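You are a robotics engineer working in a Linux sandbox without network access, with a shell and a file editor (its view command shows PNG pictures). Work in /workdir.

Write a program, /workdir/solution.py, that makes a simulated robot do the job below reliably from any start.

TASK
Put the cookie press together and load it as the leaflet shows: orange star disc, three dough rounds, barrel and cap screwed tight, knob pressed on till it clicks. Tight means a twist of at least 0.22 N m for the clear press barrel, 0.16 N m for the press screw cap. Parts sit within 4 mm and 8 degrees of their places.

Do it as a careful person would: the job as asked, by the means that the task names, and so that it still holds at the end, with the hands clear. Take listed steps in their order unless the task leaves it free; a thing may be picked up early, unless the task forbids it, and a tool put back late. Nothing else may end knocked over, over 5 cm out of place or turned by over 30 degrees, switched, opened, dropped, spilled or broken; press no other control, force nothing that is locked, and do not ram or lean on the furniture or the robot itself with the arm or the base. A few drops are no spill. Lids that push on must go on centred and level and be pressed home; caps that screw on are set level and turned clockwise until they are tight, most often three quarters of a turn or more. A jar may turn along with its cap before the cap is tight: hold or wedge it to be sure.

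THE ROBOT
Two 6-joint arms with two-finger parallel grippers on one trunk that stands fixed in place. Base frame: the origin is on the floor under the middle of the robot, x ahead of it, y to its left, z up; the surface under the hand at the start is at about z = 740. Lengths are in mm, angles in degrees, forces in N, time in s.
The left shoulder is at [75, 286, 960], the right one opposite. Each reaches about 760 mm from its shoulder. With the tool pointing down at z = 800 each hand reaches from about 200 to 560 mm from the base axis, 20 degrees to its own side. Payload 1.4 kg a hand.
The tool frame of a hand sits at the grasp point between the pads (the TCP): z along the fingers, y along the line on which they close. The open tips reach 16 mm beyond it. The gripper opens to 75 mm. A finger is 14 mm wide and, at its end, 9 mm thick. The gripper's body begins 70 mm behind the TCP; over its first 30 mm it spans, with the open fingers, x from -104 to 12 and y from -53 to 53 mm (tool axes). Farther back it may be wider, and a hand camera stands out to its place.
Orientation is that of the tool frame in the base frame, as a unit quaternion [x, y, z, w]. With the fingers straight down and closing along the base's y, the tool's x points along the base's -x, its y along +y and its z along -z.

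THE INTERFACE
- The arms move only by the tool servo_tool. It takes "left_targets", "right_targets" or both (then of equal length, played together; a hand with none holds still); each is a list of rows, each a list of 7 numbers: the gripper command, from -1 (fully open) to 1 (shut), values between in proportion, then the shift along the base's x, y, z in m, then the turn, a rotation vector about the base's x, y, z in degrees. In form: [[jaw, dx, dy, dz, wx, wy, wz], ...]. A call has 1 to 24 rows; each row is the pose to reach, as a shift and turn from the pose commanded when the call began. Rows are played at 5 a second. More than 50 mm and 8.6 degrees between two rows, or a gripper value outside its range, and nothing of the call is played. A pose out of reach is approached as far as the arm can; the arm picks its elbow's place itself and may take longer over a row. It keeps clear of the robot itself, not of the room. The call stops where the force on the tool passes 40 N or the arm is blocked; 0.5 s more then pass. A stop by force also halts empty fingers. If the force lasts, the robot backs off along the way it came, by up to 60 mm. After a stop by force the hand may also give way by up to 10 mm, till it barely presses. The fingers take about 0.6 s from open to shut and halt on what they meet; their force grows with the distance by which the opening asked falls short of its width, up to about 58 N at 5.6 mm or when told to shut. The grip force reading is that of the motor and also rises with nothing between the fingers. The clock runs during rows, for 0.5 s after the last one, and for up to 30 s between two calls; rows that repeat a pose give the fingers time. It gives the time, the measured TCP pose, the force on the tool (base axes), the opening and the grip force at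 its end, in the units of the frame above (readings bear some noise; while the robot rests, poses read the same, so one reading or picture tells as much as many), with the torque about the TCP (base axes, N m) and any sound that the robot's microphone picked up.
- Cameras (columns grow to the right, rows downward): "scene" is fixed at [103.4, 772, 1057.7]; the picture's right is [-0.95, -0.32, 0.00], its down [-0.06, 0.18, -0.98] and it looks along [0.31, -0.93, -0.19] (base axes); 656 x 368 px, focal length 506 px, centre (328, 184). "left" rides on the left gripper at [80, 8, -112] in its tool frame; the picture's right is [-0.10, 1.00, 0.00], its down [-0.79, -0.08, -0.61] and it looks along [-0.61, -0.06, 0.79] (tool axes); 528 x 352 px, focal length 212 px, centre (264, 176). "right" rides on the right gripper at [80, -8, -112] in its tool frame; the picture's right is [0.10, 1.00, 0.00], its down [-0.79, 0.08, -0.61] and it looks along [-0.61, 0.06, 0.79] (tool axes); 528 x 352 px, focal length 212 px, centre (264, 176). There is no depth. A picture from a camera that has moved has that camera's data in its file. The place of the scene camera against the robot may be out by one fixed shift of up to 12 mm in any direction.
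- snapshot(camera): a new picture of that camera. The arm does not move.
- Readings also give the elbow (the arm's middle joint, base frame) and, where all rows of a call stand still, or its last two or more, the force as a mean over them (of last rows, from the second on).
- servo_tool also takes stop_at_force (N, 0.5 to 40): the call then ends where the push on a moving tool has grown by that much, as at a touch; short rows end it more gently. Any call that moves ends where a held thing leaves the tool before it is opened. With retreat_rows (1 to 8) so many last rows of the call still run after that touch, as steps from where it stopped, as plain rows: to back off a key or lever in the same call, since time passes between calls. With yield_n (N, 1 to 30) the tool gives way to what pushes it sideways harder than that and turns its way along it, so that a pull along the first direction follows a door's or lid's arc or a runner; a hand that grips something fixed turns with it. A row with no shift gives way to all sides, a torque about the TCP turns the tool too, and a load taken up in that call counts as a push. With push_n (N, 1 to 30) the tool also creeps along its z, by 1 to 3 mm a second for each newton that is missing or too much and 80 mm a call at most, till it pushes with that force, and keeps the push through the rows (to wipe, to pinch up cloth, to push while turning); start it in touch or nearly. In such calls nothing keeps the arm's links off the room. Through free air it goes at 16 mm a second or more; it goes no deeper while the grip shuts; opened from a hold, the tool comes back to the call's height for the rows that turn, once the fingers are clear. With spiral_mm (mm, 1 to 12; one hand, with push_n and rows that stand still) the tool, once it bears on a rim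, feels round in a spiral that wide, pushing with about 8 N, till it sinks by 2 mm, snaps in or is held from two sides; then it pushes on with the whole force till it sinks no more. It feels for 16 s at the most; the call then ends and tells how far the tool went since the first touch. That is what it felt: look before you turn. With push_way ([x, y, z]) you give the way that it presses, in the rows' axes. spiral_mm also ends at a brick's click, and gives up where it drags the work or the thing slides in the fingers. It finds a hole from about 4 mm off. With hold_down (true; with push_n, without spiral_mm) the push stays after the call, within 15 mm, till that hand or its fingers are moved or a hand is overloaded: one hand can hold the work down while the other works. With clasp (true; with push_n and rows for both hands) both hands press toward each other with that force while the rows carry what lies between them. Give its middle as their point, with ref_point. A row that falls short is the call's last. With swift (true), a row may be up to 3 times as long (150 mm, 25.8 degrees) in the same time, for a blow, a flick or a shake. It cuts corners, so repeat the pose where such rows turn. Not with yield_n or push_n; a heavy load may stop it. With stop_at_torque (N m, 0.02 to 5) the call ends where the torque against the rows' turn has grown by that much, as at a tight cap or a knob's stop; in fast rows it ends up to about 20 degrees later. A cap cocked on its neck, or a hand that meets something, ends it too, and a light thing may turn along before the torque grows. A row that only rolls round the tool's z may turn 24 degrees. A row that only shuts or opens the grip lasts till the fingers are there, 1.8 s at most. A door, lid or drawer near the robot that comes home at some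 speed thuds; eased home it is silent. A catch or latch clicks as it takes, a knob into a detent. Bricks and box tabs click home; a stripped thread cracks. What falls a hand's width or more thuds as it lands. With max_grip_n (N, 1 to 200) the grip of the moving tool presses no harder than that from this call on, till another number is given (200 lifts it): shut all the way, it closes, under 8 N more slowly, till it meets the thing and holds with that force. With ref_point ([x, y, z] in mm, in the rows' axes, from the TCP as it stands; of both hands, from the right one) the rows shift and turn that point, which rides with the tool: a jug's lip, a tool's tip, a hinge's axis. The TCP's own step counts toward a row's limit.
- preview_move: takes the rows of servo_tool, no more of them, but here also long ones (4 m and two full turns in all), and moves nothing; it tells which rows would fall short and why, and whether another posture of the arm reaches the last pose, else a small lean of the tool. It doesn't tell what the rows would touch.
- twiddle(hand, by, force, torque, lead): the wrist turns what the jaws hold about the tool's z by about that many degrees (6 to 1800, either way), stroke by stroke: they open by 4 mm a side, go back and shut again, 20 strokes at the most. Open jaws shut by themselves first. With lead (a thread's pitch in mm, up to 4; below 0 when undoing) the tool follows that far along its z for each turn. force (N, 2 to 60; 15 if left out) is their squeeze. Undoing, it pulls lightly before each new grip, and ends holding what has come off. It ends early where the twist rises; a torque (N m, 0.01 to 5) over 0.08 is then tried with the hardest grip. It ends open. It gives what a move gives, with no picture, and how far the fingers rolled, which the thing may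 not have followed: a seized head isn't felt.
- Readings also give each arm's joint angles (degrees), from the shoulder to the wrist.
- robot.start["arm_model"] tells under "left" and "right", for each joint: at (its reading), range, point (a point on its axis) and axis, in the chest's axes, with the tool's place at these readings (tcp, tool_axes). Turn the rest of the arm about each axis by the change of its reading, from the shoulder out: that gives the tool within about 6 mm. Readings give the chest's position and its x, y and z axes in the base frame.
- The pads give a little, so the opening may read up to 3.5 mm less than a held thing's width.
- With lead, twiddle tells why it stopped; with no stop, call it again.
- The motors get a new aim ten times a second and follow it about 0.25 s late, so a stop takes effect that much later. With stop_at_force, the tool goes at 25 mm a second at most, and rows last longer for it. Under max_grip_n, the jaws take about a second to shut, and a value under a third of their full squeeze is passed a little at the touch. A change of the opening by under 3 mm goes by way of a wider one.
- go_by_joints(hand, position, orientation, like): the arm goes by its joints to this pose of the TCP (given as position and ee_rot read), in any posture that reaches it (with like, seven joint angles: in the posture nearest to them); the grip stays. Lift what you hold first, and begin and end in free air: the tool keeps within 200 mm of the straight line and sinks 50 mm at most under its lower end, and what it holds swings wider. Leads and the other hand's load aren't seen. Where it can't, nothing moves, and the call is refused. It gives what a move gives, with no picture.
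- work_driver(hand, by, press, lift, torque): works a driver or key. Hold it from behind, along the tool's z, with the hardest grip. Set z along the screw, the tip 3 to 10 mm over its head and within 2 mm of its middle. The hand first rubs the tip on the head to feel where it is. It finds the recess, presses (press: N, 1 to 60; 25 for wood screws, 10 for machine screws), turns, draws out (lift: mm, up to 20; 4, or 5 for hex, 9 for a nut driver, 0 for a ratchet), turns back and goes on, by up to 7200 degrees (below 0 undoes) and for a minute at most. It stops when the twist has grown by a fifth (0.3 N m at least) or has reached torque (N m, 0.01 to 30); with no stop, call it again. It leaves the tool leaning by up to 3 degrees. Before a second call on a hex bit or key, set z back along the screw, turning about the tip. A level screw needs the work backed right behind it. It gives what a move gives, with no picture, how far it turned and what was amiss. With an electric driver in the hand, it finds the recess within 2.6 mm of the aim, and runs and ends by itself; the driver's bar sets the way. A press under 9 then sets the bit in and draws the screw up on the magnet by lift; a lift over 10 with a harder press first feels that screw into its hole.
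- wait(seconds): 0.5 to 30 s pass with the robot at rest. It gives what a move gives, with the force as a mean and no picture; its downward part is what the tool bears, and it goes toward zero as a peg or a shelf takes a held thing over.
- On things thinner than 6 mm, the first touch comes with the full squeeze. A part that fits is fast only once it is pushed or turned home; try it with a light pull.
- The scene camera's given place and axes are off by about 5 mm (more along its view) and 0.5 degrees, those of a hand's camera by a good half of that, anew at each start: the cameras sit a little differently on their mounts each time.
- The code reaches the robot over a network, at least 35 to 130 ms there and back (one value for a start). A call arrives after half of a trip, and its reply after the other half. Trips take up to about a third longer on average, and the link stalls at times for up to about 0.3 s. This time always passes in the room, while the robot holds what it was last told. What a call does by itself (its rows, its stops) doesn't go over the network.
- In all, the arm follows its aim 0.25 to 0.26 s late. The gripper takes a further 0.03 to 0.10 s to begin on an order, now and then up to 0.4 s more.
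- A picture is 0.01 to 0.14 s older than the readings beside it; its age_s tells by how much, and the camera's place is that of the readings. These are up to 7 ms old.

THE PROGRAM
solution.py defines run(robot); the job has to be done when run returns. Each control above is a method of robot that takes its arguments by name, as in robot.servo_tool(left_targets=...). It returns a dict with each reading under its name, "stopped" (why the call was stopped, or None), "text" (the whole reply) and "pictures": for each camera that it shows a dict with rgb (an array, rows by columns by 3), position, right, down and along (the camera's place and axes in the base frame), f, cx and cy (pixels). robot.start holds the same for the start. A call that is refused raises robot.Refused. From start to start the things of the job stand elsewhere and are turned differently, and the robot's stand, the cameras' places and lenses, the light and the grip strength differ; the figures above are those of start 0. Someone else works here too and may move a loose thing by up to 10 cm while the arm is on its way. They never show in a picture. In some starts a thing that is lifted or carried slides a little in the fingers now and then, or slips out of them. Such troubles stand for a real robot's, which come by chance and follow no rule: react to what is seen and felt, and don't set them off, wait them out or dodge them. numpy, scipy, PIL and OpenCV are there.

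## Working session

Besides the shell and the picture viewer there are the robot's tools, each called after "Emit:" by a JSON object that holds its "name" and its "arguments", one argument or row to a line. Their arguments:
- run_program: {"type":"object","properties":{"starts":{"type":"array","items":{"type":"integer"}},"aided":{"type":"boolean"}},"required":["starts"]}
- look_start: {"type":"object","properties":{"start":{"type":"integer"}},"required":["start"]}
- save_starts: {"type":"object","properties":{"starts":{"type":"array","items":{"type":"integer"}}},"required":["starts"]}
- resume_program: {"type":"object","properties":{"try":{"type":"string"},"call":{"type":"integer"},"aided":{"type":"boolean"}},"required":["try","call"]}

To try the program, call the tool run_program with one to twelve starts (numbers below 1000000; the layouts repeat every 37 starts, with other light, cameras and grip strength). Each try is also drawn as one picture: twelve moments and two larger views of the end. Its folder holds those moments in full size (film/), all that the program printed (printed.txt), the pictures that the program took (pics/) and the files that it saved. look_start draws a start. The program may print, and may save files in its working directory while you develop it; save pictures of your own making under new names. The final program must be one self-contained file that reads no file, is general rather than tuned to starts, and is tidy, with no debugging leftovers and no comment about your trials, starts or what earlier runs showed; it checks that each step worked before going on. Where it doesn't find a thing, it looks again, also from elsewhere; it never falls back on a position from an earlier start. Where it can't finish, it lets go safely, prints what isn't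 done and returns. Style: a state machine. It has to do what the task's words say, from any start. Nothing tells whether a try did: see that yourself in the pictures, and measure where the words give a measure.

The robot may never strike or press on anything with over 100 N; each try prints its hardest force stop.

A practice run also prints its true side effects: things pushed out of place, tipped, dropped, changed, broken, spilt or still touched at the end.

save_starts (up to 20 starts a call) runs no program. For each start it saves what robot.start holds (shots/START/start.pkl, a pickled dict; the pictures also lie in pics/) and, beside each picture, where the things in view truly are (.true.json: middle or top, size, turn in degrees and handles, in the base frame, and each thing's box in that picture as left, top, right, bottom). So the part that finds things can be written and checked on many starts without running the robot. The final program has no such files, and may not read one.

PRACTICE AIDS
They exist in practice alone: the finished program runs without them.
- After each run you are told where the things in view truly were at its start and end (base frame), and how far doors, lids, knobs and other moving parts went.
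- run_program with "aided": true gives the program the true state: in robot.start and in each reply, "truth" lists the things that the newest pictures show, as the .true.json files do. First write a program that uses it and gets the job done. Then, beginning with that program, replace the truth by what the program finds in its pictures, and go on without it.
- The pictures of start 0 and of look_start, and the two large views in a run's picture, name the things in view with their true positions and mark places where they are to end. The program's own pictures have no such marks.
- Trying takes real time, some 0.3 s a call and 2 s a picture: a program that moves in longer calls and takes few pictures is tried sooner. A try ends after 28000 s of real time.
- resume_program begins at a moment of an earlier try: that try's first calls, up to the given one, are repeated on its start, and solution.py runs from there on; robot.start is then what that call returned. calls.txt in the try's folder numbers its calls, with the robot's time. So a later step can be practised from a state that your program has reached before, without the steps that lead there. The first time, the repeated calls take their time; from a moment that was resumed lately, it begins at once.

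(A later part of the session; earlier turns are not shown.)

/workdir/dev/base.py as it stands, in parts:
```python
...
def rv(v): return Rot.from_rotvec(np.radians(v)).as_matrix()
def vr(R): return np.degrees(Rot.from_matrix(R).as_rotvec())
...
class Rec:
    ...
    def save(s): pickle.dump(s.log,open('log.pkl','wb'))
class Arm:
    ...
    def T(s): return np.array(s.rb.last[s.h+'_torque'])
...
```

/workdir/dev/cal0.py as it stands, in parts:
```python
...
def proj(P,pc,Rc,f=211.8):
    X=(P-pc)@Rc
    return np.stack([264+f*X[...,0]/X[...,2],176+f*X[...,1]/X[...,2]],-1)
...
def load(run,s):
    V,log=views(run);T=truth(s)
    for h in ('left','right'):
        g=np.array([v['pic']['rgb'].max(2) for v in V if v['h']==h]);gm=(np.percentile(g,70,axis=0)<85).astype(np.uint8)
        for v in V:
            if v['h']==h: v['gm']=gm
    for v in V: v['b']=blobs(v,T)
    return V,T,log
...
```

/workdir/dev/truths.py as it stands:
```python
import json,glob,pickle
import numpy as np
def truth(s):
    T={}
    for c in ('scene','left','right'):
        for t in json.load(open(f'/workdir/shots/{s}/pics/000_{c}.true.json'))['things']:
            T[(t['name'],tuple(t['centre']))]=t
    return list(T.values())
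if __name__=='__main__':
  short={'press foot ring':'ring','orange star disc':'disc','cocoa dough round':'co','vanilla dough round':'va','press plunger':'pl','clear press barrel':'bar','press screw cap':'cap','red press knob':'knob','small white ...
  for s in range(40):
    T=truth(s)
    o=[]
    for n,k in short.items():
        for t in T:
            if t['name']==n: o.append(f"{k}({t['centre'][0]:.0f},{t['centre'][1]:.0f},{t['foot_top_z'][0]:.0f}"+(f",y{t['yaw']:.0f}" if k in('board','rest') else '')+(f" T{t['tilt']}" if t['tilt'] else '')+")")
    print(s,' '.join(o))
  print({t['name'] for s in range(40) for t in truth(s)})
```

```bash
cd /workdir && cat > dev/fit0.py <<'E'
from cal0 import *
class Kin:
    def __init__(s,m,chest=np.array([0,0,960.])):
        k=[0,1,3,4,5,6];s.at=np.array(m['at'])[k];s.P=np.array(m['point'])[k]+chest;s.A=np.array(m['axis'])[k];s.A/=np.linalg.norm(s.A,axis=1)[:,None]
        s.t=np.array(m['tcp'])+chest;s.R=Rot.from_matrix(np.array(m['tool_axes']).T).as_matrix()
    def fk(s,q):
        R=np.eye(3);t=np.zeros(3);P=[];A=[]
        for j in range(6):
            P.append(R@s.P[j]+t);A.append(R@s.A[j])
            r=rv(s.A[j]*(q[j]-s.at[j]));t=t+R@(s.P[j]-r@s.P[j]);R=R@r
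        return R@s.t+t,R@s.R,np.array(P),np.array(A)
if __name__=='__main__':
 for run in ('005_start0','005_start5'):
  V,X=pickle.load(open(f'/workdir/tmp/ba_{run}.pkl','rb'))
  for h in ('left','right'):
    K=Kin(V[0]['rd']['arm_model'][h]);W=[v for v in V if v['h']==h]
    rows=[];ys=[];fe=[];pq=None
    for v in W:
        q=v['q'][[0,1,3,4,5,6]]
        p,R,P,A=K.fk(q);fe.append(np.r_[p-v['p'],vr(R@v['R'].T)])
        D=v['Rt']@v['Rc'].T;y=np.r_[v['pt']-v['pc'],vr(D)];c=v['pc']
        J=np.vstack([np.cross(A,c-P).T*np.pi/180,A.T])
        M=np.block([[v['R'],np.zeros((3,3))],[np.zeros((3,3)),v['R']]])
        coms=[(0.5*(P[1]+P[2]),1.4,2),(0.5*(P[2]+P[3]),1.0,3),(0.5*(P[3]+P[5]),0.6,4),(P[5]+R[:,2]*40,0.9,6)]
        tau=np.array([sum(np.cross((cm-P[j])/1000,[0,0,-9.8*m])@A[j] for cm,m,up in coms if j<up) for j in range(6)])
        B=np.block([[np.eye(3),np.cross(np.eye(3),c-P[0]).T*np.pi/180],[np.zeros((3,3)),np.eye(3)]])
        sg=np.zeros(6) if pq is None else np.tanh((q-pq)/1.);pq=q
        rows.append(dict(off=J,mount=M,grav=(J*tau)[:,1:5],base=B,play=J*sg,scale=J*(q-[30,30,80,60,90,0])/50,sgn=(J*np.tanh(tau/0.1))[:,3:5]));ys.append(y)
    print(run,h,'fk err',np.abs(fe).max(0))
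    w=np.array([1,1,1,4,4,4.])
    for keys in (['mount'],['off','mount'],['off','mount','grav'],['off','mount','grav','sgn'],['off','mount','grav','play'],['off','mount','grav','base'],['off','mount','grav','scale'],['off','mount','grav','play','base','scale']):
        ok=[v['n']>20 for v in W]
        A=np.vstack([np.hstack([r[k] for k in keys])*w[:,None] for r,o in zip(rows,ok) if o]);y=np.concatenate([a*w for a,o in zip(ys,ok) if o])
        x=np.linalg.solve(A.T@A+0.03*np.eye(A.shape[1]),A.T@y);r=(y-A@x).reshape(-1,6)/w
        print(' ',keys,'rms',r.std(0));i=0
        if len(keys) in(3,7) or keys[-1] in('play',):
          for k in keys:
            n=rows[0][k].shape[1];print('       ',k,x[i:i+n]);i+=n
E
cd dev && time python3 fit0.py
```

```text
005_start0 left fk err [0.38 0.51 0.5  0.09 0.17 0.12]
  ['mount'] rms [1.09 1.44 1.39 0.37 0.53 0.21]
  ['off', 'mount'] rms [1.07 0.96 0.89 0.12 0.23 0.14]
  ['off', 'mount', 'grav'] rms [1.13 0.99 0.78 0.12 0.16 0.14]
        off [-0.26  1.24 -2.85  1.71  0.56 -1.22]
        mount [-0.02 -0.95 -4.    0.12  0.03 -0.07]
        grav [-0.    0.35  0.03 -0.21]
  ['off', 'mount', 'grav', 'sgn'] rms [1.08 0.98 0.79 0.1  0.15 0.14]
  ['off', 'mount', 'grav', 'play'] rms [1.04 0.79 0.79 0.12 0.17 0.13]
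        off [-0.23  1.25 -2.85  1.69  0.56 -1.12]
        mount [ 0.14 -0.59 -4.14  0.11  0.07  0.02]
        grav [-0.    0.34  0.05 -0.38]
        play [-0.11  0.03  0.09  0.03 -0.03 -0.01]
  ['off', 'mount', 'grav', 'base'] rms [0.51 0.37 0.56 0.08 0.12 0.08]
  ['off', 'mount', 'grav', 'scale'] rms [0.77 0.72 0.73 0.12 0.16 0.16]
  ['off', 'mount', 'grav', 'play', 'base', 'scale'] rms [0.49 0.4  0.48 0.07 0.11 0.07]
005_start0 right fk err [0.54 0.38 0.62 0.15 0.15 0.14]
  ['mount'] rms [1.11 0.97 1.28 0.36 0.37 0.13]
  ['off', 'mount'] rms [0.62 0.63 0.65 0.22 0.11 0.13]
  ['off', 'mount', 'grav'] rms [0.56 0.63 0.44 0.18 0.1  0.14]
        off [ 0.56 -0.61 -0.06 -0.91  1.28 -0.97]
        mount [ 1.37  0.01 -2.24  0.04  0.19 -0.7 ]
        grav [0.07 0.04 0.36 0.11]
  ['off', 'mount', 'grav', 'sgn'] rms [0.57 0.63 0.44 0.18 0.09 0.14]
  ['off', 'mount', 'grav', 'play'] rms [0.46 0.61 0.42 0.17 0.1  0.1 ]
        off [ 0.6  -0.72  0.19 -0.97  1.28 -0.92]
        mount [ 1.22 -0.23 -2.53  0.03  0.17 -0.73]
        grav [0.08 0.   0.35 0.74]
        play [-0.08 -0.04  0.01  0.    0.05  0.01]
  ['off', 'mount', 'grav', 'base'] rms [0.37 0.5  0.32 0.05 0.06 0.1 ]
  ['off', 'mount', 'grav', 'scale'] rms [0.45 0.68 0.43 0.18 0.1  0.13]
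  ['off', 'mount', 'grav', 'play', 'base', 'scale'] rms [0.34 0.38 0.3  0.05 0.06 0.06]
005_start5 left fk err [0.51 0.46 0.72 0.14 0.17 0.15]
  ['mount'] rms [1.08 1.21 0.87 0.21 0.35 0.14]
  ['off', 'mount'] rms [0.8  1.07 0.54 0.14 0.17 0.1 ]
  ['off', 'mount', 'grav'] rms [0.82 1.1  0.41 0.14 0.11 0.1 ]
        off [-0.27  0.87 -1.97  0.58  0.77 -0.98]
        mount [-4.48  0.39 -0.37 -0.19 -0.12  0.73]
        grav [-0.01  0.37 -0.04  2.24]
  ['off', 'mount', 'grav', 'sgn'] rms [0.79 1.1  0.43 0.14 0.11 0.1 ]
  ['off', 'mount', 'grav', 'play'] rms [0.74 0.63 0.42 0.14 0.1  0.13]
        off [-0.2   0.86 -2.08  0.5   0.65 -1.17]
        mount [-4.7   0.31 -0.61 -0.3  -0.18  0.49]
        grav [-0.01  0.42 -0.21  1.95]
        play [-0.15 -0.02 -0.03 -0.09  0.01 -0.02]
  ['off', 'mount', 'grav', 'base'] rms [0.42 0.49 0.23 0.05 0.06 0.07]
  ['off', 'mount', 'grav', 'scale'] rms [0.61 0.69 0.44 0.14 0.11 0.15]
  ['off', 'mount', 'grav', 'play', 'base', 'scale'] rms [0.41 0.41 0.21 0.04 0.04 0.07]
005_start5 right fk err [0.45 0.44 0.58 0.13 0.1  0.08]
  ['mount'] rms [1.99 1.11 2.52 0.59 0.75 0.1 ]
  ['off', 'mount'] rms [0.78 0.78 1.27 0.13 0.16 0.1 ]
  ['off', 'mount', 'grav'] rms [0.8  0.75 0.78 0.09 0.14 0.1 ]
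        off [ 1.16 -0.8   0.93 -0.98  2.44  1.6 ]
        mount [ 3.11  0.24 -0.3   0.51  0.23 -0.5 ]
        grav [ 0.08 -0.21  0.85  1.02]
  ['off', 'mount', 'grav', 'sgn'] rms [0.81 0.74 0.78 0.09 0.14 0.1 ]
  ['off', 'mount', 'grav', 'play'] rms [0.79 0.76 0.78 0.09 0.13 0.1 ]
        off [ 1.16 -0.83  0.91 -0.96  2.46  1.59]
        mount [ 3.12  0.27 -0.3   0.49  0.24 -0.49]
        grav [ 0.08 -0.21  0.81  0.95]
        play [-0.02 -0.01  0.01 -0.02 -0.01 -0.  ]
  ['off', 'mount', 'grav', 'base'] rms [0.74 0.6  0.72 0.06 0.1  0.1 ]
  ['off', 'mount', 'grav', 'scale'] rms [0.78 0.75 0.72 0.09 0.14 0.1 ]
  ['off', 'mount', 'grav', 'play', 'base', 'scale'] rms [0.73 0.59 0.69 0.06 0.09 0.09]
real	0m1.763s
user	0m1.491s
sys	0m0.233s
```

```bash
cd /workdir && python3 -c "
from PIL import Image
import numpy as np
def g(f,b,s):
    a=np.array(Image.open(f).convert('RGB').crop(b))/255.
    return Image.fromarray((a**0.55*255).astype('uint8')).resize(((b[2]-b[0])*s,(b[3]-b[1])*s),Image.LANCZOS)
a=g('shots/7/pics/000_scene.png',(260,0,520,220),3)
b=g('shots/12/pics/000_scene.png',(180,0,400,220),3)
c=g('shots/8/pics/000_scene.png',(170,0,400,170),3)
d=g('shots/1/pics/000_right.png',(90,130,420,352),3)
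e=g('runs/004_start0/pics/008_right.png',(130,130,380,352),3)
M=Image.new('RGB',(2130,1330));M.paste(a,(0,0));M.paste(b,(780,0));M.paste(c,(1440,0));M.paste(d,(0,660));M.paste(e,(1000,660));M.save('tmp/m.png')"
```

```text
(no output)
```

View /workdir/tmp/m.png

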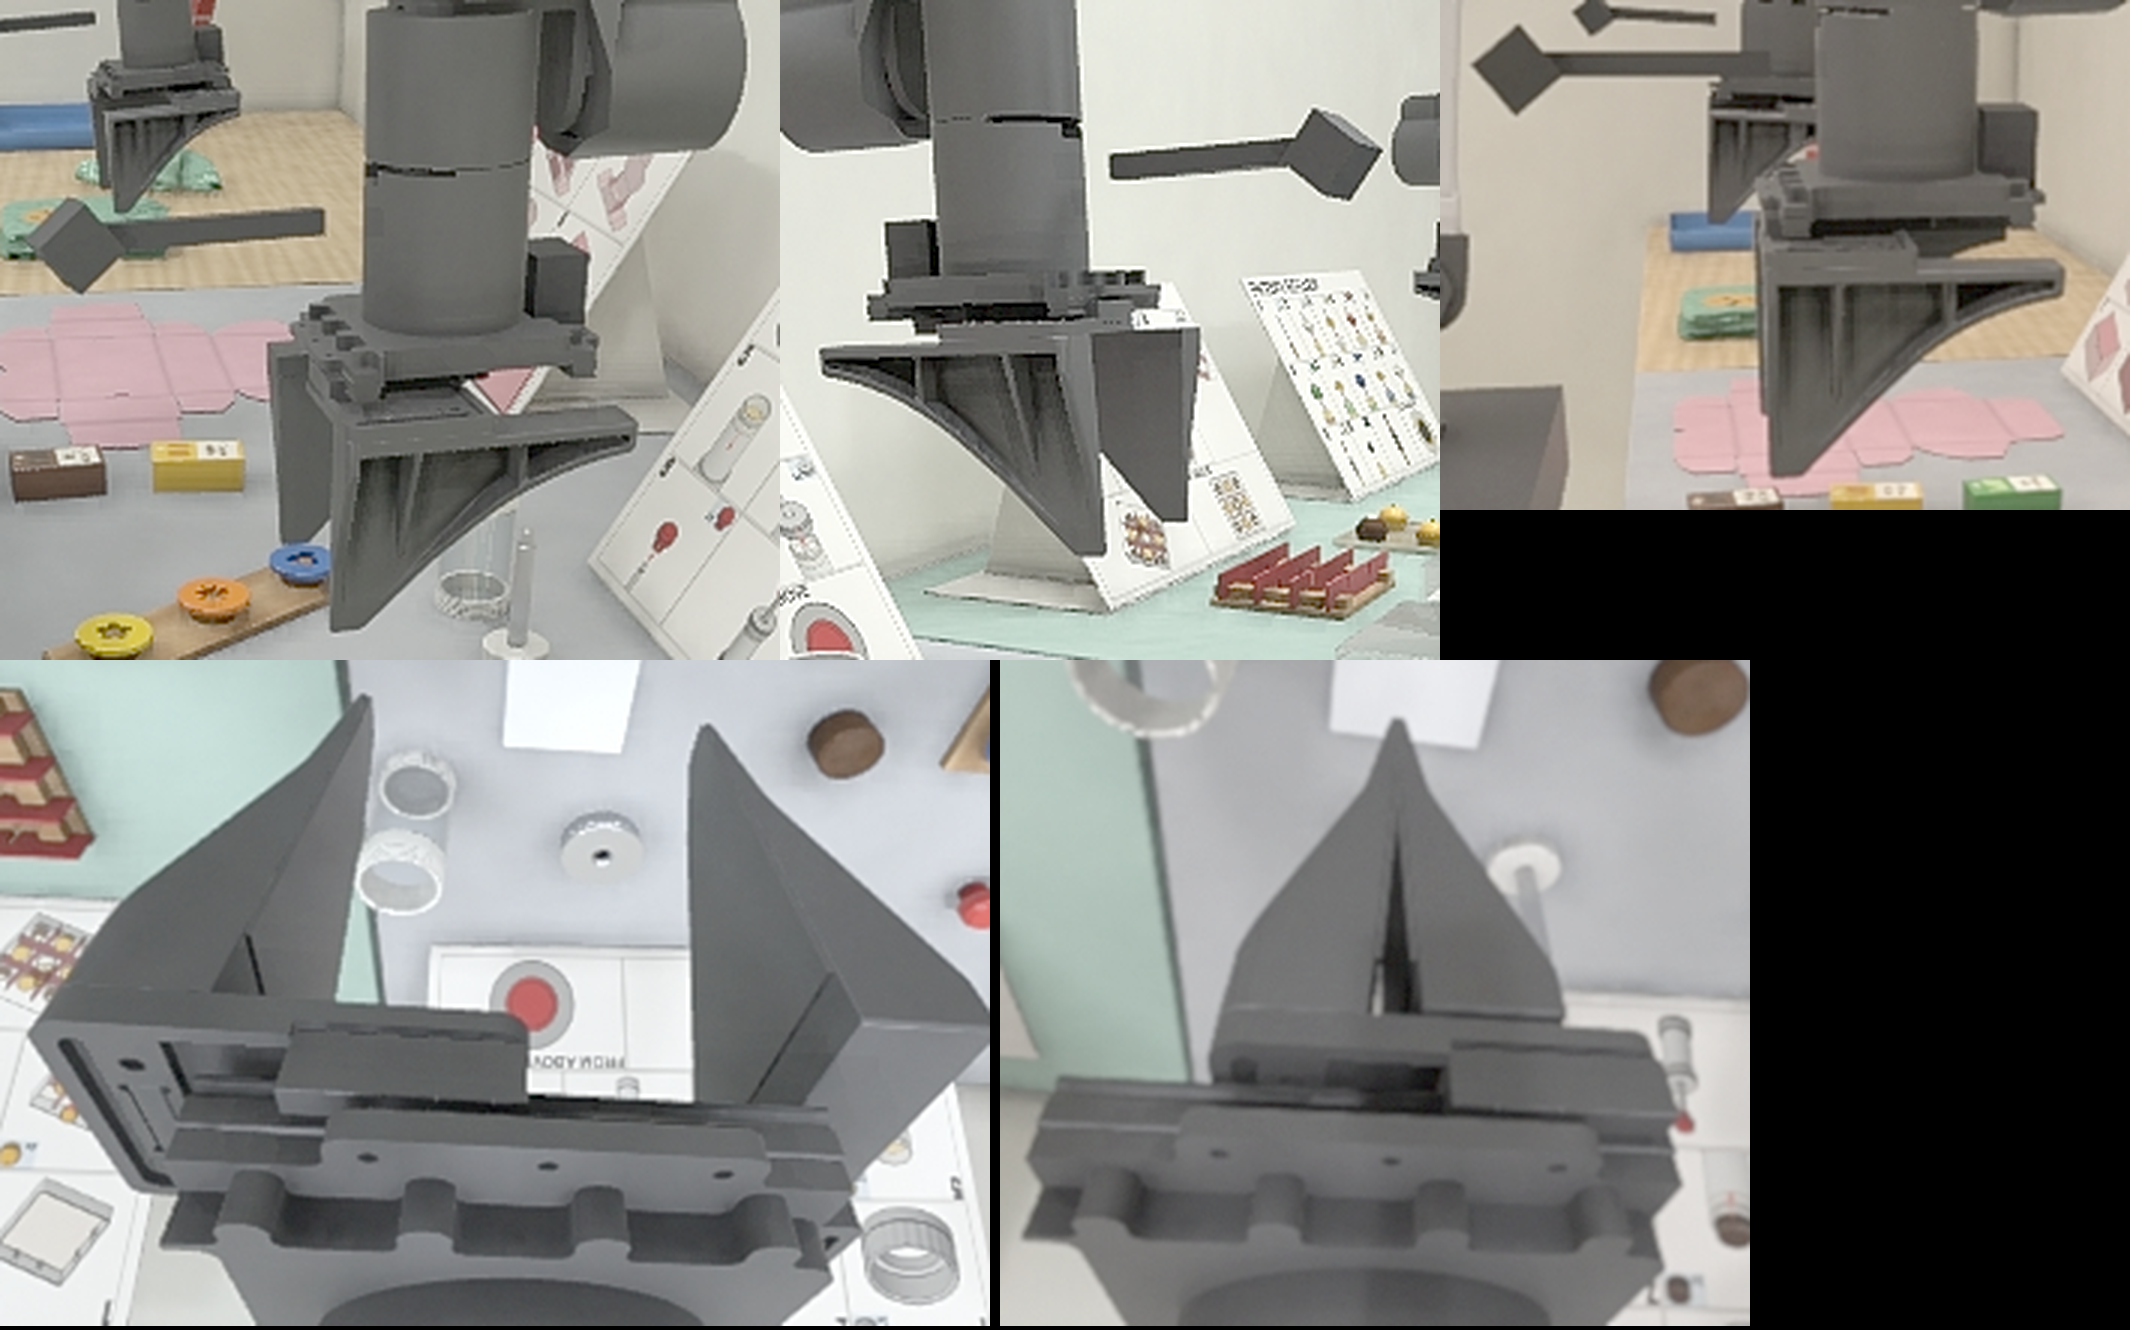

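```bash
cd /workdir && cat > dev/fing0.py <<'E'
from cal0 import *
from scipy.ndimage import map_coordinates
D=[pickle.load(open(f'/workdir/shots/{s}/start.pkl','rb')) for s in range(40)]
MT={}
for h in('left','right'):
    P=[];Rs=[]
    for d in D:
        p=d['pictures'][h];R=Rot.from_quat(d[h+'_ee_rot']).as_matrix()
        P.append(R.T@(p['position']-d[h+'_position']));Rs.append(R.T@np.array([p['right'],p['down'],p['along']]).T)
    MT[h]=(np.mean(P,0),Rot.from_matrix(Rs).mean().as_matrix())
    if __name__=='__main__': print(h,MT[h][0],np.array2string(MT[h][1].T,precision=4), np.mean([d[h+'_gripper_width'] for d in D]))
if __name__=='__main__':
  for h in MT:
    G=np.array([np.log(d['pictures'][h]['rgb'].astype(float).mean(2)+10) for d in D]).mean(0)
    pc,Rc=MT[h]
    # rectify onto plane x=8 and plane y=+-37.5
    ys,zs=np.meshgrid(np.arange(-70,70,.2),np.arange(25,-75,-.2))
    uv=proj(np.stack([8+0*ys,ys,zs],-1),pc,Rc)-.5
    a=map_coordinates(G,[uv[...,1],uv[...,0]],order=1)
    o=[a]
    for y in(-37.5,37.5):
        xs,zs=np.meshgrid(np.arange(-80,20,.2),np.arange(25,-75,-.2));uv=proj(np.stack([xs,y+0*xs,zs],-1),pc,Rc)-.5
        o.append(map_coordinates(G,[uv[...,1],uv[...,0]],order=1))
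    im=np.clip((np.hstack(o)-3.2)/2.2*255,0,255).astype(np.uint8);im=cv2.cvtColor(im,cv2.COLOR_GRAY2BGR)
    im[25::50,:]=im[25::50,:]//2+[0,0,100];im[:,::50]=im[:,::50]//2+[0,0,100]
    cv2.imwrite(f'/workdir/tmp/f_{h}.png',im)
  cv2.imwrite('/workdir/tmp/m.png',np.vstack([cv2.imread(f'/workdir/tmp/f_{h}.png') for h in MT]))
E
cd dev && python3 fing0.py
```

```text
left [  80.13    7.62 -111.26] [[-0.0972  0.9953 -0.0002]
 [-0.7871 -0.077  -0.612 ]
 [-0.6091 -0.0593  0.7909]] 75.025
right [  80.19   -7.74 -111.51] [[ 0.0973  0.9953  0.0001]
 [-0.7869  0.077  -0.6122]
 [-0.6093  0.0595  0.7907]] 74.99249999999999
```

View /workdir/tmp/m.png

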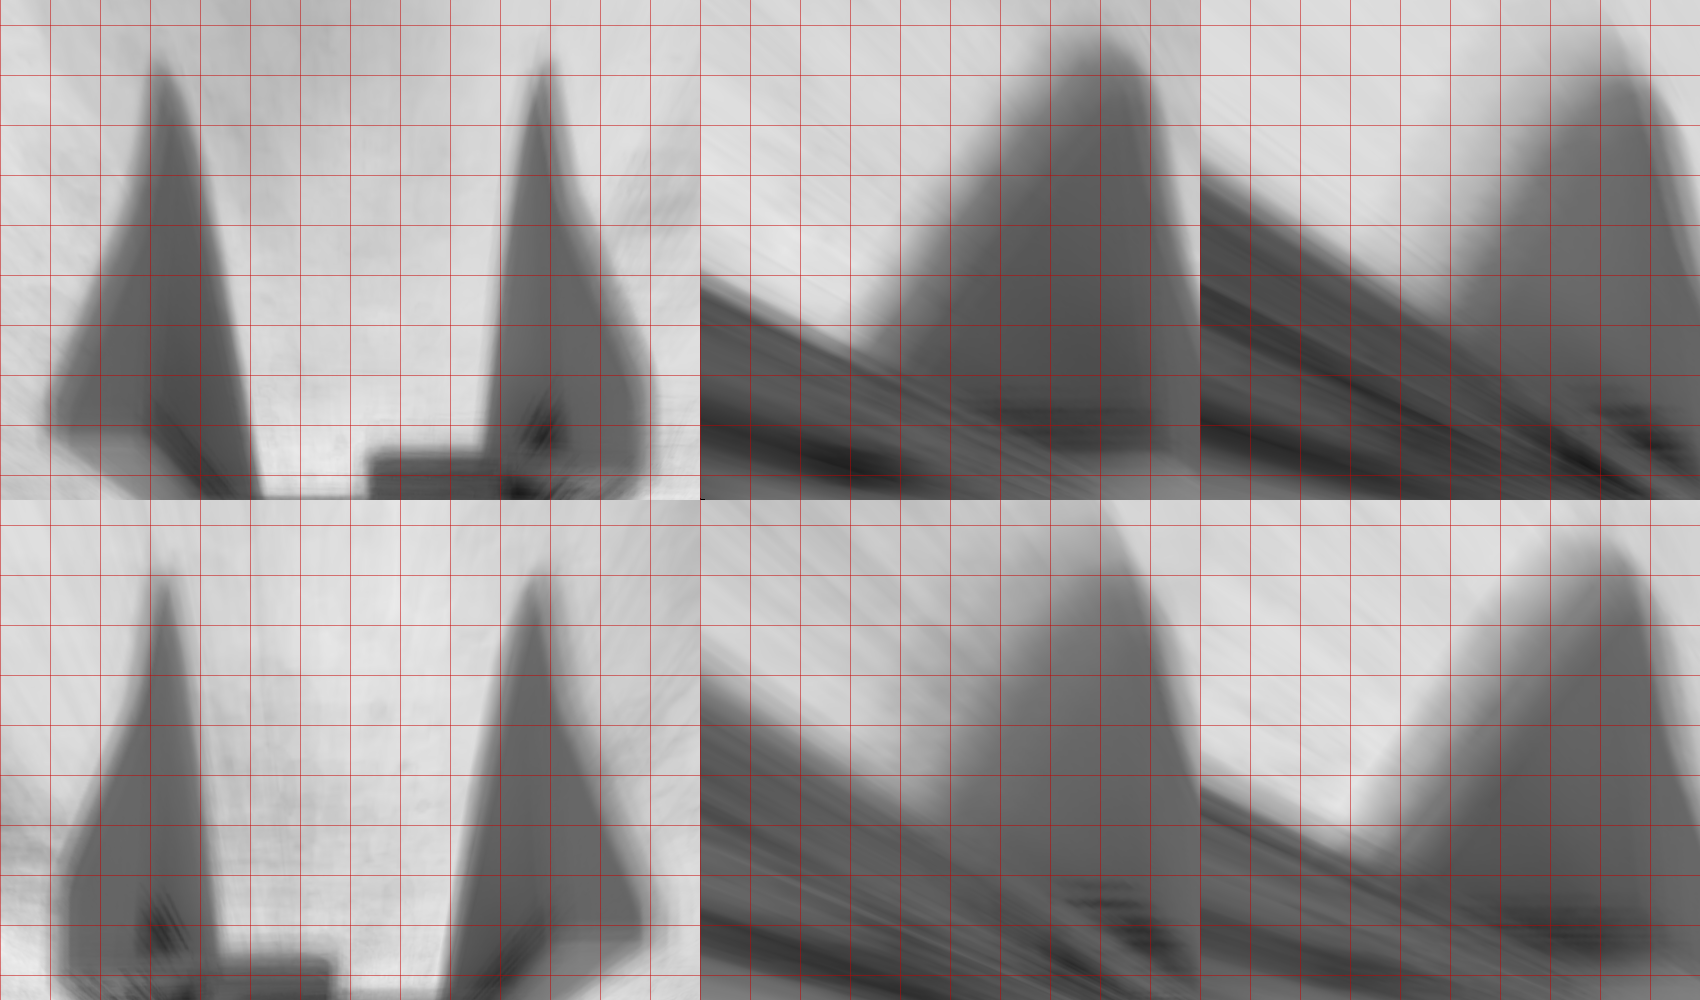

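```bash
cd /workdir && cat > dev/fing1.py <<'E'
from fing0 import *
# vertices (x,u,z)
OUT=np.array([[7,2.5,14.],[8,7.5,-13],[9,22,-48],[10,22,-58]]);INN=np.array([[-8,0,13.],[-48,0,-30]]);TIP=np.array([[5,0.5,16.],[5,1.5,16]])
def pts(OUT,INN,TIP,w):
    P=[];T=[];S=[]
    for s in(-1,1):
        for L,side,ns in((OUT,1,[8,10,4]),(INN,-1,[14]),(TIP,2,[1])):
            for a,b,n in zip(L[:-1],L[1:],ns):
                for t in (np.arange(n)+1)/(n+1):
                    p=a+(b-a)*t;P.append([p[0],s*(w/2+p[1]),p[2]]);T.append((b-a)*[1,s,1]);S.append([0,s*side,0] if side<2 else [0,0,1])
    return np.array(P),np.array(T)/np.linalg.norm(T,axis=1)[:,None],np.array(S)
def search(G,P,T,S,pc,Rc,reach):
    uv=proj(P,pc,Rc);t=proj(P+T*.1,pc,Rc)-uv;n=t[:,::-1]*[1,-1];n/=np.linalg.norm(n,axis=1)[:,None]
    n*=np.sign(((proj(P+S*.1,pc,Rc)-uv)*n).sum(1))[:,None]
    d=np.arange(-reach-1,reach+1.01,.25);Q=uv[:,None]+d[None,:,None]*n[:,None]-.5
    pr=map_coordinates(G,[Q[...,1],Q[...,0]],order=3);g=pr[:,4:]-pr[:,:-4];dd=d[2:-2]
    sc=g/(pr[:,:-4]+15);k=np.clip(sc.argmax(1),4,g.shape[1]-5);i=np.arange(len(k))
    k=k-3+np.stack([g[i,k+j] for j in range(-3,4)],1).argmax(1)
    a,b,c=g[i,k-1],g[i,k],g[i,k+1];off=dd[k]+.25*np.clip(.5*(a-c)/np.minimum(a-2*b+c,-1e-6),-1,1)
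    return uv+off[:,None]*n,n,b
ims=[(h,d['pictures'][h]['rgb'].astype(float).mean(2),75.) for d in D for h in MT]
X=np.zeros((len(ims),6))
def cam(h,x): return MT[h][0]+x[:3],rv(x[3:])@MT[h][1]
def un(g): 
    return g[:12].reshape(4,3),np.array([[g[12],0,13],[g[13],0,-30]]),np.array([[g[14],.5,16],[g[14],1.5,16]])
g=np.r_[OUT.ravel(),-8,-48,5.];g0=g.copy()
for it,reach in enumerate((10,7,4,3,2,2,2)):
    M=pts(*un(g),75.);obs=[search(G,*M,*cam(h,x),reach) for (h,G,w),x in zip(ims,X)]
    def res(g,x,i):
        P=pts(*un(g),75.)[0];e,n,b=obs[i];return ((proj(P,*cam(ims[i][0],x))-e)*n).sum(1)
    for _ in range(2):
      n=len(ims);N=len(g)+6*n;H=np.zeros((N,N));B=np.zeros(N);rs=[]
      Pg=[pts(*un(g+1e-3*e),75.)[0] for e in np.eye(len(g))];P0=pts(*un(g),75.)[0]
      for i in range(n):
        e,nn,b=obs[i];f=lambda P,x:((proj(P,*cam(ims[i][0],x))-e)*nn).sum(1)
        r=f(P0,X[i]);J=np.array([(f(P,X[i])-r)/1e-3 for P in Pg]+[(f(P0,X[i]+1e-3*u)-r)/1e-3 for u in np.eye(6)]).T
        w=(b>8)/(1+(r/(reach*.15))**2)/.3**2;ix=np.r_[np.arange(len(g)),len(g)+6*i+np.arange(6)]
        H[np.ix_(ix,ix)]+=J.T@(J*w[:,None]);B[ix]+=J.T@(w*r);rs.append(r)
      pw=np.r_[np.tile([1/2.,1/3,1/3],4),.1,.1,.3,np.tile([1/2.]*3+[1/.25]*3,n)]**2;pw[2]=pw[11]=1e4
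      dx=-np.linalg.solve(H+np.diag(pw),B+pw*np.r_[g-g0,X.ravel()]);g=g+dx[:len(g)];X=X+dx[len(g):].reshape(n,6)
    print(it,np.median(np.abs(rs)),g)
print(X.mean(0),X.std(0));print(np.median(rs,0)[:37]);print('left0',X[0],'right0',X[1],'left5',X[10],'right5',X[11])
pickle.dump((g,X),open('/workdir/tmp/fing.pkl','wb'))
o=[]
for i in(0,1,2,3):
    im=cv2.resize(ims[i][1][130:290,90:440].astype(np.uint8),None,fx=3,fy=3,interpolation=cv2.INTER_CUBIC);im=cv2.cvtColor(im,cv2.COLOR_GRAY2BGR)
    for u in proj(pts(*un(g),75.)[0],*cam(ims[i][0],X[i])): cv2.circle(im,tuple(((u-[90,130])*3-.5).round().astype(int)),1,(0,0,255),-1)
    o.append(im)
cv2.imwrite('/workdir/tmp/m.png',np.vstack([np.hstack(o[:2]),np.hstack(o[2:])]))
E
cd dev && time python3 fing1.py
```

```text
0 0.3200575371481098 [  7.15   1.75  14.     8.99   5.83 -16.57  10.02  19.26 -51.04  14.63  17.07 -58.    -7.59 -35.02   4.65]
1 0.09542569358893609 [  6.77   2.27  14.     8.47   6.08 -15.31  10.64  18.7  -51.25  13.73  17.75 -58.    -7.77 -37.07   5.01]
2 0.08308458573154247 [  6.93   2.14  14.     8.44   6.08 -15.24  10.39  19.   -51.32  13.34  17.98 -58.    -7.88 -36.98   5.02]
3 0.08128897585815112 [  7.03   2.06  14.     8.39   6.12 -15.17  10.22  19.19 -51.34  13.36  17.93 -58.    -7.91 -36.95   5.02]
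4 0.0770666859714039 [  7.14   1.95  14.     8.28   6.18 -15.05   9.85  19.5  -51.06  13.16  18.13 -58.    -7.92 -36.91   5.01]
5 0.0780945187240731 [  7.16   1.94  14.     8.28   6.19 -15.04   9.83  19.54 -51.1   13.18  18.1  -58.    -7.93 -36.91   5.01]
6 0.07808674979950098 [  7.16   1.94  14.     8.27   6.19 -15.04   9.83  19.56 -51.12  13.19  18.1  -58.    -7.93 -36.9    5.01]
[-0.06 -0.29  0.03 -0.01 -0.    0.04] [2.06 1.53 2.72 0.23 0.19 0.14]
[-0.01 -0.02  0.01 -0.   -0.    0.01 -0.   -0.01  0.02  0.01  0.02  0.01  0.01  0.    0.   -0.   -0.01  0.01 -0.   -0.01 -0.03 -0.03  0.26  0.22  0.07 -0.16 -0.17 -0.13
 -0.15 -0.09 -0.02 -0.01  0.02  0.01  0.11  0.18 -0.01]
left0 [ 2.32 -0.22 -3.2  -0.12  0.12  0.08] right0 [ 1.33  1.06 -1.68 -0.02  0.07 -0.11] left5 [-0.56  0.91  1.03 -0.17 -0.06  0.05] right5 [ 2.19  1.14 -1.11  0.12  0.09  0.08]
real	0m9.513s
user	0m9.118s
sys	0m0.401s
```

View /workdir/tmp/m.png

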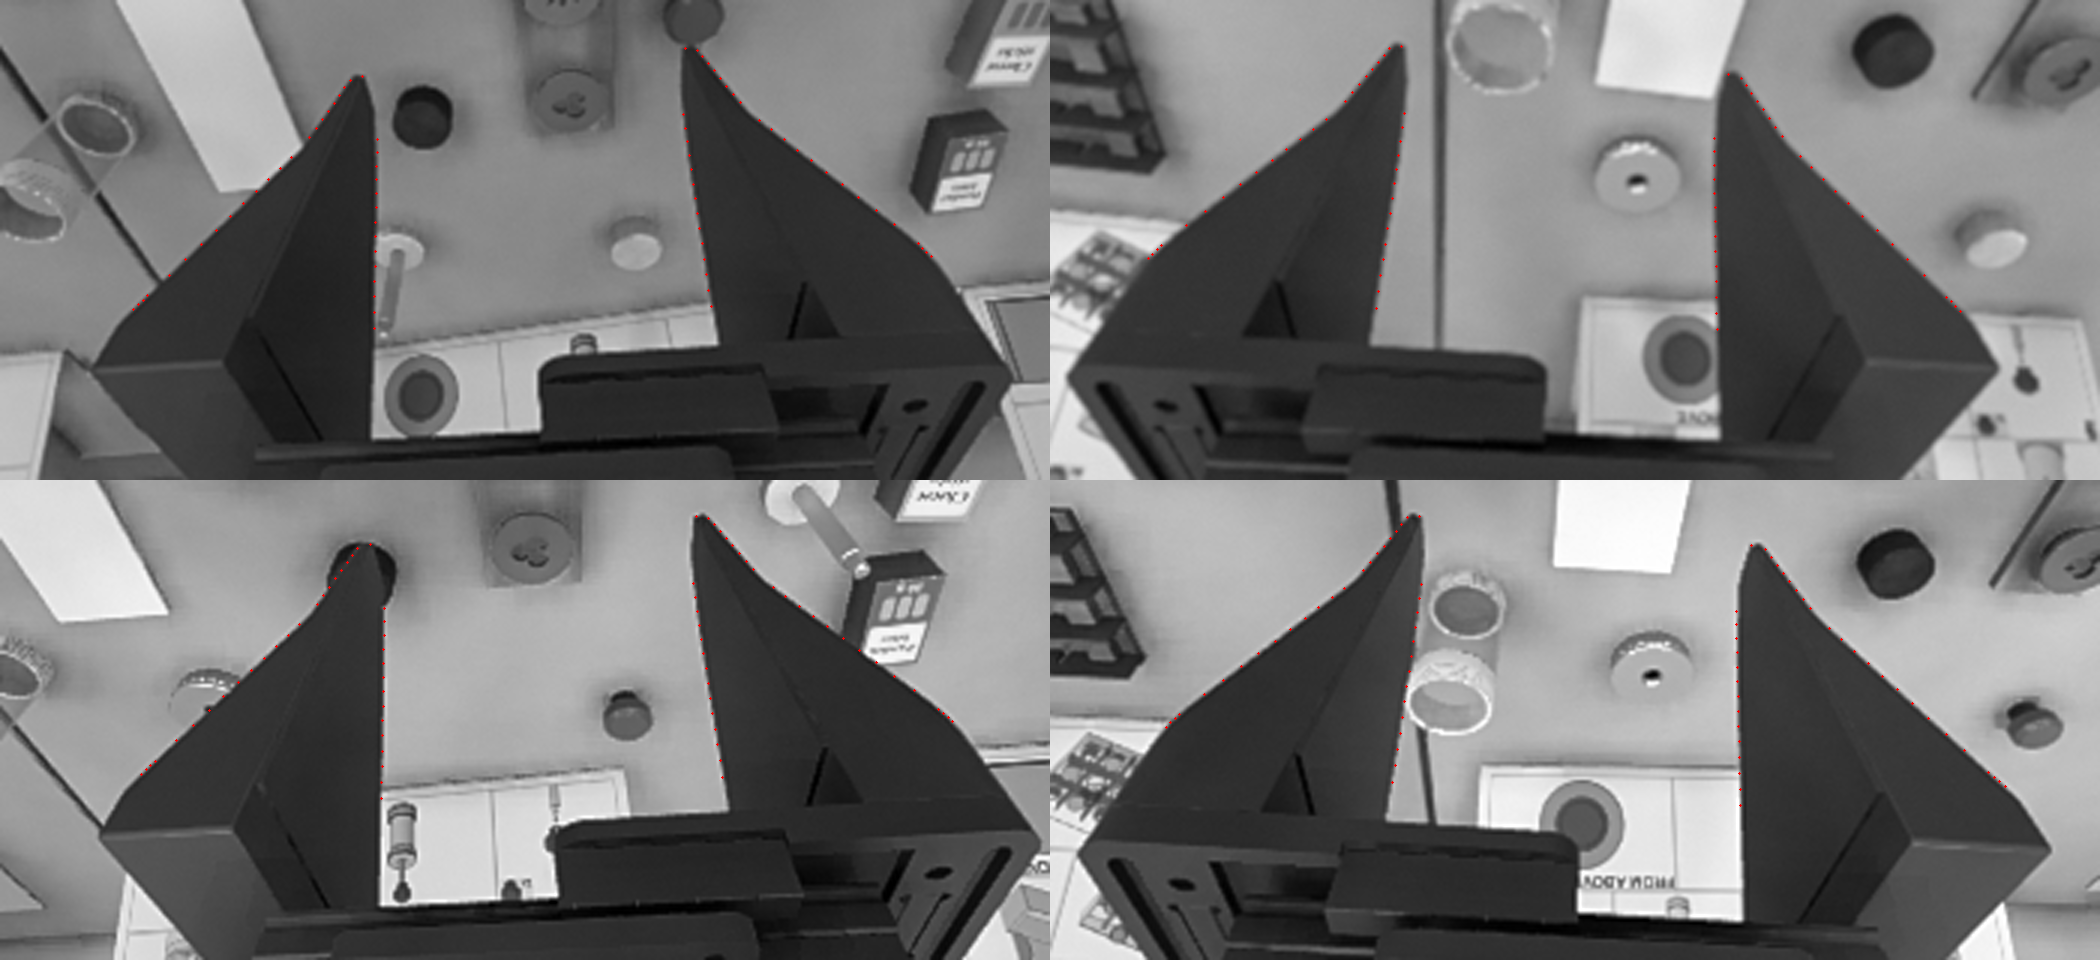

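```bash
cd /workdir && cat > dev/fit1.py <<'E'
from fit0 import *
g,XM=pickle.load(open('/workdir/tmp/fing.pkl','rb'))
CAL={}
for run,s in (('005_start0',0),('005_start5',5)):
  V,X=pickle.load(open(f'/workdir/tmp/ba_{run}.pkl','rb'))
  for hi,h in enumerate(('left','right')):
    K=Kin(V[0]['rd']['arm_model'][h]);W=[v for v in V if v['h']==h and v['n']>20]
    rows=[];ys=[];pq=None
    for v in W:
        q=v['q'][[0,1,3,4,5,6]]
        p,R,P,A=K.fk(q)
        D=v['Rt']@v['Rc'].T;y=np.r_[v['pt']-v['pc'],vr(D)];c=v['pc']
        J=np.vstack([np.cross(A,c-P).T*np.pi/180,A.T])
        M=np.block([[v['R'],np.zeros((3,3))],[np.zeros((3,3)),v['R']]])
        y=y-M@XM[2*s+hi]
        coms=[(0.5*(P[1]+P[2]),1.4,2),(0.5*(P[2]+P[3]),1.0,3),(0.5*(P[3]+P[5]),0.6,4),(P[5]+R[:,2]*40,0.9,6)]
        tau=np.array([sum(np.cross((cm-P[j])/1000,[0,0,-9.8*m])@A[j] for cm,m,up in coms if j<up) for j in range(6)])
        B=np.block([[np.eye(3),np.cross(np.eye(3),c-P[0]).T*np.pi/180],[np.zeros((3,3)),np.eye(3)]])
        sg=np.zeros(6) if pq is None else np.tanh((q-pq)/1.);pq=q
        u=lambda a:np.r_[a/np.linalg.norm(a),0,0,0]
        rows.append(dict(off=J,mount=M,grav=(J*tau)[:,1:4],basep=B[:,:3],baser=B[:,3:5],play=J*sg,scale=J*(q-[30,30,80,60,90,0])/50,sgn=(J*np.tanh(tau/0.1))[:,3:5],link=np.array([u(P[2]-P[1]),u(P[3]-P[2]),u(R[:,2])]).T));ys.append(y)
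    print(run,h)
    w=np.array([1,1,1,5,5,5.])
    for keys in (['off','grav'],['off','grav','basep'],['off','grav','baser'],['off','grav','basep','baser'],['off','grav','link'],['off','grav','basep','baser','mount','link'],['off','grav','basep','baser','play','sgn']):
        A=np.vstack([np.hstack([r[k] for k in keys])*w[:,None] for r in rows]);y=np.concatenate([a*w for a in ys])
        x=np.linalg.solve(A.T@A+0.03*np.eye(A.shape[1]),A.T@y);r=(y-A@x).reshape(-1,6)/w
        i=0;o=''
        for k in keys:
            n=rows[0][k].shape[1];o+=f' {k}{x[i:i+n]}';i+=n
        print('  rms %.2f %.3f'%(r[:,:3].std(),r[:,3:].std()),o)
E
cd dev && time python3 fit1.py
```

```text
005_start0 left
  rms 1.18 0.159  off[-0.29  1.59 -3.19  2.01  0.35 -1.11] grav[0.   0.24 0.33]
  rms 0.55 0.136  off[-0.02 -0.46  0.58  1.66  0.37 -0.86] grav[ 0.07 -0.16  0.71] basep[ 6.15 -1.69 -1.83]
  rms 1.11 0.160  off[-0.4   1.29 -2.88  2.    0.06 -1.2 ] grav[-0.02  0.2   0.36] baser[0.47 0.15]
  rms 0.52 0.109  off[-0.04 -0.12  0.95  1.63 -0.04 -0.85] grav[ 0.04 -0.22  0.75] basep[ 7.03 -1.   -1.9 ] baser[ 0.25 -0.41]
  rms 0.78 0.149  off[-0.3   0.12 -0.69  1.66  0.36 -1.12] grav[0.05 0.01 0.58] link[1.84 3.36 1.98]
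  rms 0.48 0.093  off[-0.04 -0.16  0.45  2.03  0.16 -0.87] grav[ 0.04 -0.15  0.66] basep[ 6.25 -1.09 -2.77] baser[ 0.3  -0.32] mount[-0.23  0.27  0.73  0.27 -0.19 -0.01] link[1.21 0.18 0.46]
  rms 0.49 0.090  off[-0.05 -0.16  0.53  1.73 -0.04 -0.87] grav[ 0.06 -0.14  0.29] basep[ 7.02 -1.12 -2.22] baser[ 0.2  -0.47] play[-0.02 -0.02  0.   -0.05 -0.04 -0.03] sgn[0.21 0.14]
005_start0 right
  rms 0.57 0.143  off[ 0.59 -0.64 -0.27 -0.72  1.33 -1.54] grav[0.07 0.06 0.36]
  rms 0.49 0.137  off[ 0.28 -0.51 -0.21 -0.77  1.28 -1.84] grav[0.06 0.06 0.36] basep[-1.36  2.02  0.42]
  rms 0.50 0.094  off[ 0.39  0.53 -0.34 -0.72  0.77 -1.63] grav[0.03 0.06 0.37] baser[-0.11 -0.86]
  rms 0.41 0.082  off[ 0.16  0.56  0.02 -0.76  0.81 -1.87] grav[0.04 0.02 0.4 ] basep[-0.48  2.12 -0.13] baser[ 0.08 -0.99]
  rms 0.55 0.143  off[ 0.59 -0.78  0.13 -0.84  1.33 -1.54] grav[0.07 0.03 0.37] link[ 0.34  0.37 -0.04]
  rms 0.41 0.081  off[ 0.13  0.58  0.51 -0.78  0.8  -1.71] grav[ 0.04 -0.08  0.5 ] basep[-0.7   2.36  0.25] baser[ 0.09 -0.99] mount[ 0.24 -0.5  -0.2   0.01 -0.07 -0.2 ] link[-0.42  0.5  -0.19]
  rms 0.36 0.061  off[ 0.21  0.79 -0.15 -0.94  0.83 -1.85] grav[0.03 0.06 0.16] basep[-0.75  1.76  1.02] baser[ 0.14 -1.03] play[-0.08 -0.02 -0.01 -0.02  0.   -0.01] sgn[0.12 0.14]
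005_start5 left
  rms 1.28 0.129  off[-0.2   1.76 -4.5   1.35  0.82 -1.57] grav[-0.01  0.54  0.14]
  rms 0.49 0.110  off[-0.01 -0.32  1.49  0.77  0.83 -1.41] grav[ 0.04 -0.24  0.86] basep[ 6.35 -2.42 -0.92]
  rms 1.19 0.136  off[-0.37  1.59 -4.09  1.35  0.39 -1.75] grav[-0.03  0.47  0.16] baser[0.55 0.03]
  rms 0.46 0.073  off[-0.07  0.37  1.97  0.77  0.36 -1.48] grav[ 0.02 -0.33  0.9 ] basep[ 7.28 -1.97 -1.19] baser[ 0.13 -0.69]
  rms 0.90 0.117  off[-0.2   0.3   0.29  0.8   0.83 -1.58] grav[ 0.03 -0.11  0.7 ] link[ 0.71  4.2  -0.02]
  rms 0.37 0.067  off[-0.02  0.17  1.22  0.52  0.46 -1.29] grav[ 0.03 -0.09  0.78] basep[ 7.62 -2.44  2.03] baser[ 0.13 -0.68] mount[-1.85  0.17  0.67  0.13 -0.07  0.14] link[-1.1  -0.95  0.59]
  rms 0.43 0.057  off[-0.16  0.43  1.51  0.78  0.36 -1.57] grav[ 0.02 -0.25  0.6 ] basep[ 6.76 -2.44 -1.11] baser[ 0.12 -0.68] play[-0.02 -0.02 -0.03 -0.04 -0.05 -0.03] sgn[0.07 0.18]
005_start5 right
  rms 0.83 0.138  off[ 1.25 -0.73  0.83 -0.98  2.83  1.11] grav[ 0.07 -0.13  0.51]
  rms 0.73 0.107  off[ 0.75  0.15 -0.15 -0.88  2.74  0.63] grav[ 0.03 -0.06  0.43] basep[-3.98  2.03  1.04]
  rms 0.79 0.136  off[ 1.15 -0.24  0.76 -0.98  2.56  1.06] grav[ 0.05 -0.13  0.52] baser[-0.07 -0.38]
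  rms 0.72 0.100  off[ 0.7   0.54 -0.11 -0.86  2.63  0.6 ] grav[ 0.03 -0.07  0.44] basep[-3.79  2.25  0.79] baser[ 0.11 -0.36]
  rms 0.81 0.133  off[ 1.25 -0.19 -0.21 -0.89  2.83  1.11] grav[0.04 0.01 0.36] link[ 0.5  -1.4   0.14]
  rms 0.69 0.093  off[ 0.72  0.56  0.13 -1.19  2.41  0.94] grav[ 0.03 -0.08  0.63] basep[-2.79  1.83  3.15] baser[ 0.12 -0.37] mount[ 0.78 -0.23  0.59  0.24  0.08 -0.33] link[-0.07 -0.33  0.8 ]
  rms 0.71 0.088  off[ 0.72  0.73 -0.22 -0.93  2.59  0.61] grav[ 0.03 -0.05  0.34] basep[-3.82  2.03  1.28] baser[ 0.16 -0.46] play[-0.04 -0.02 -0.01 -0.03 -0.03 -0.03] sgn[0.03 0.13]
real	0m1.559s
user	0m1.382s
sys	0m0.243s
```

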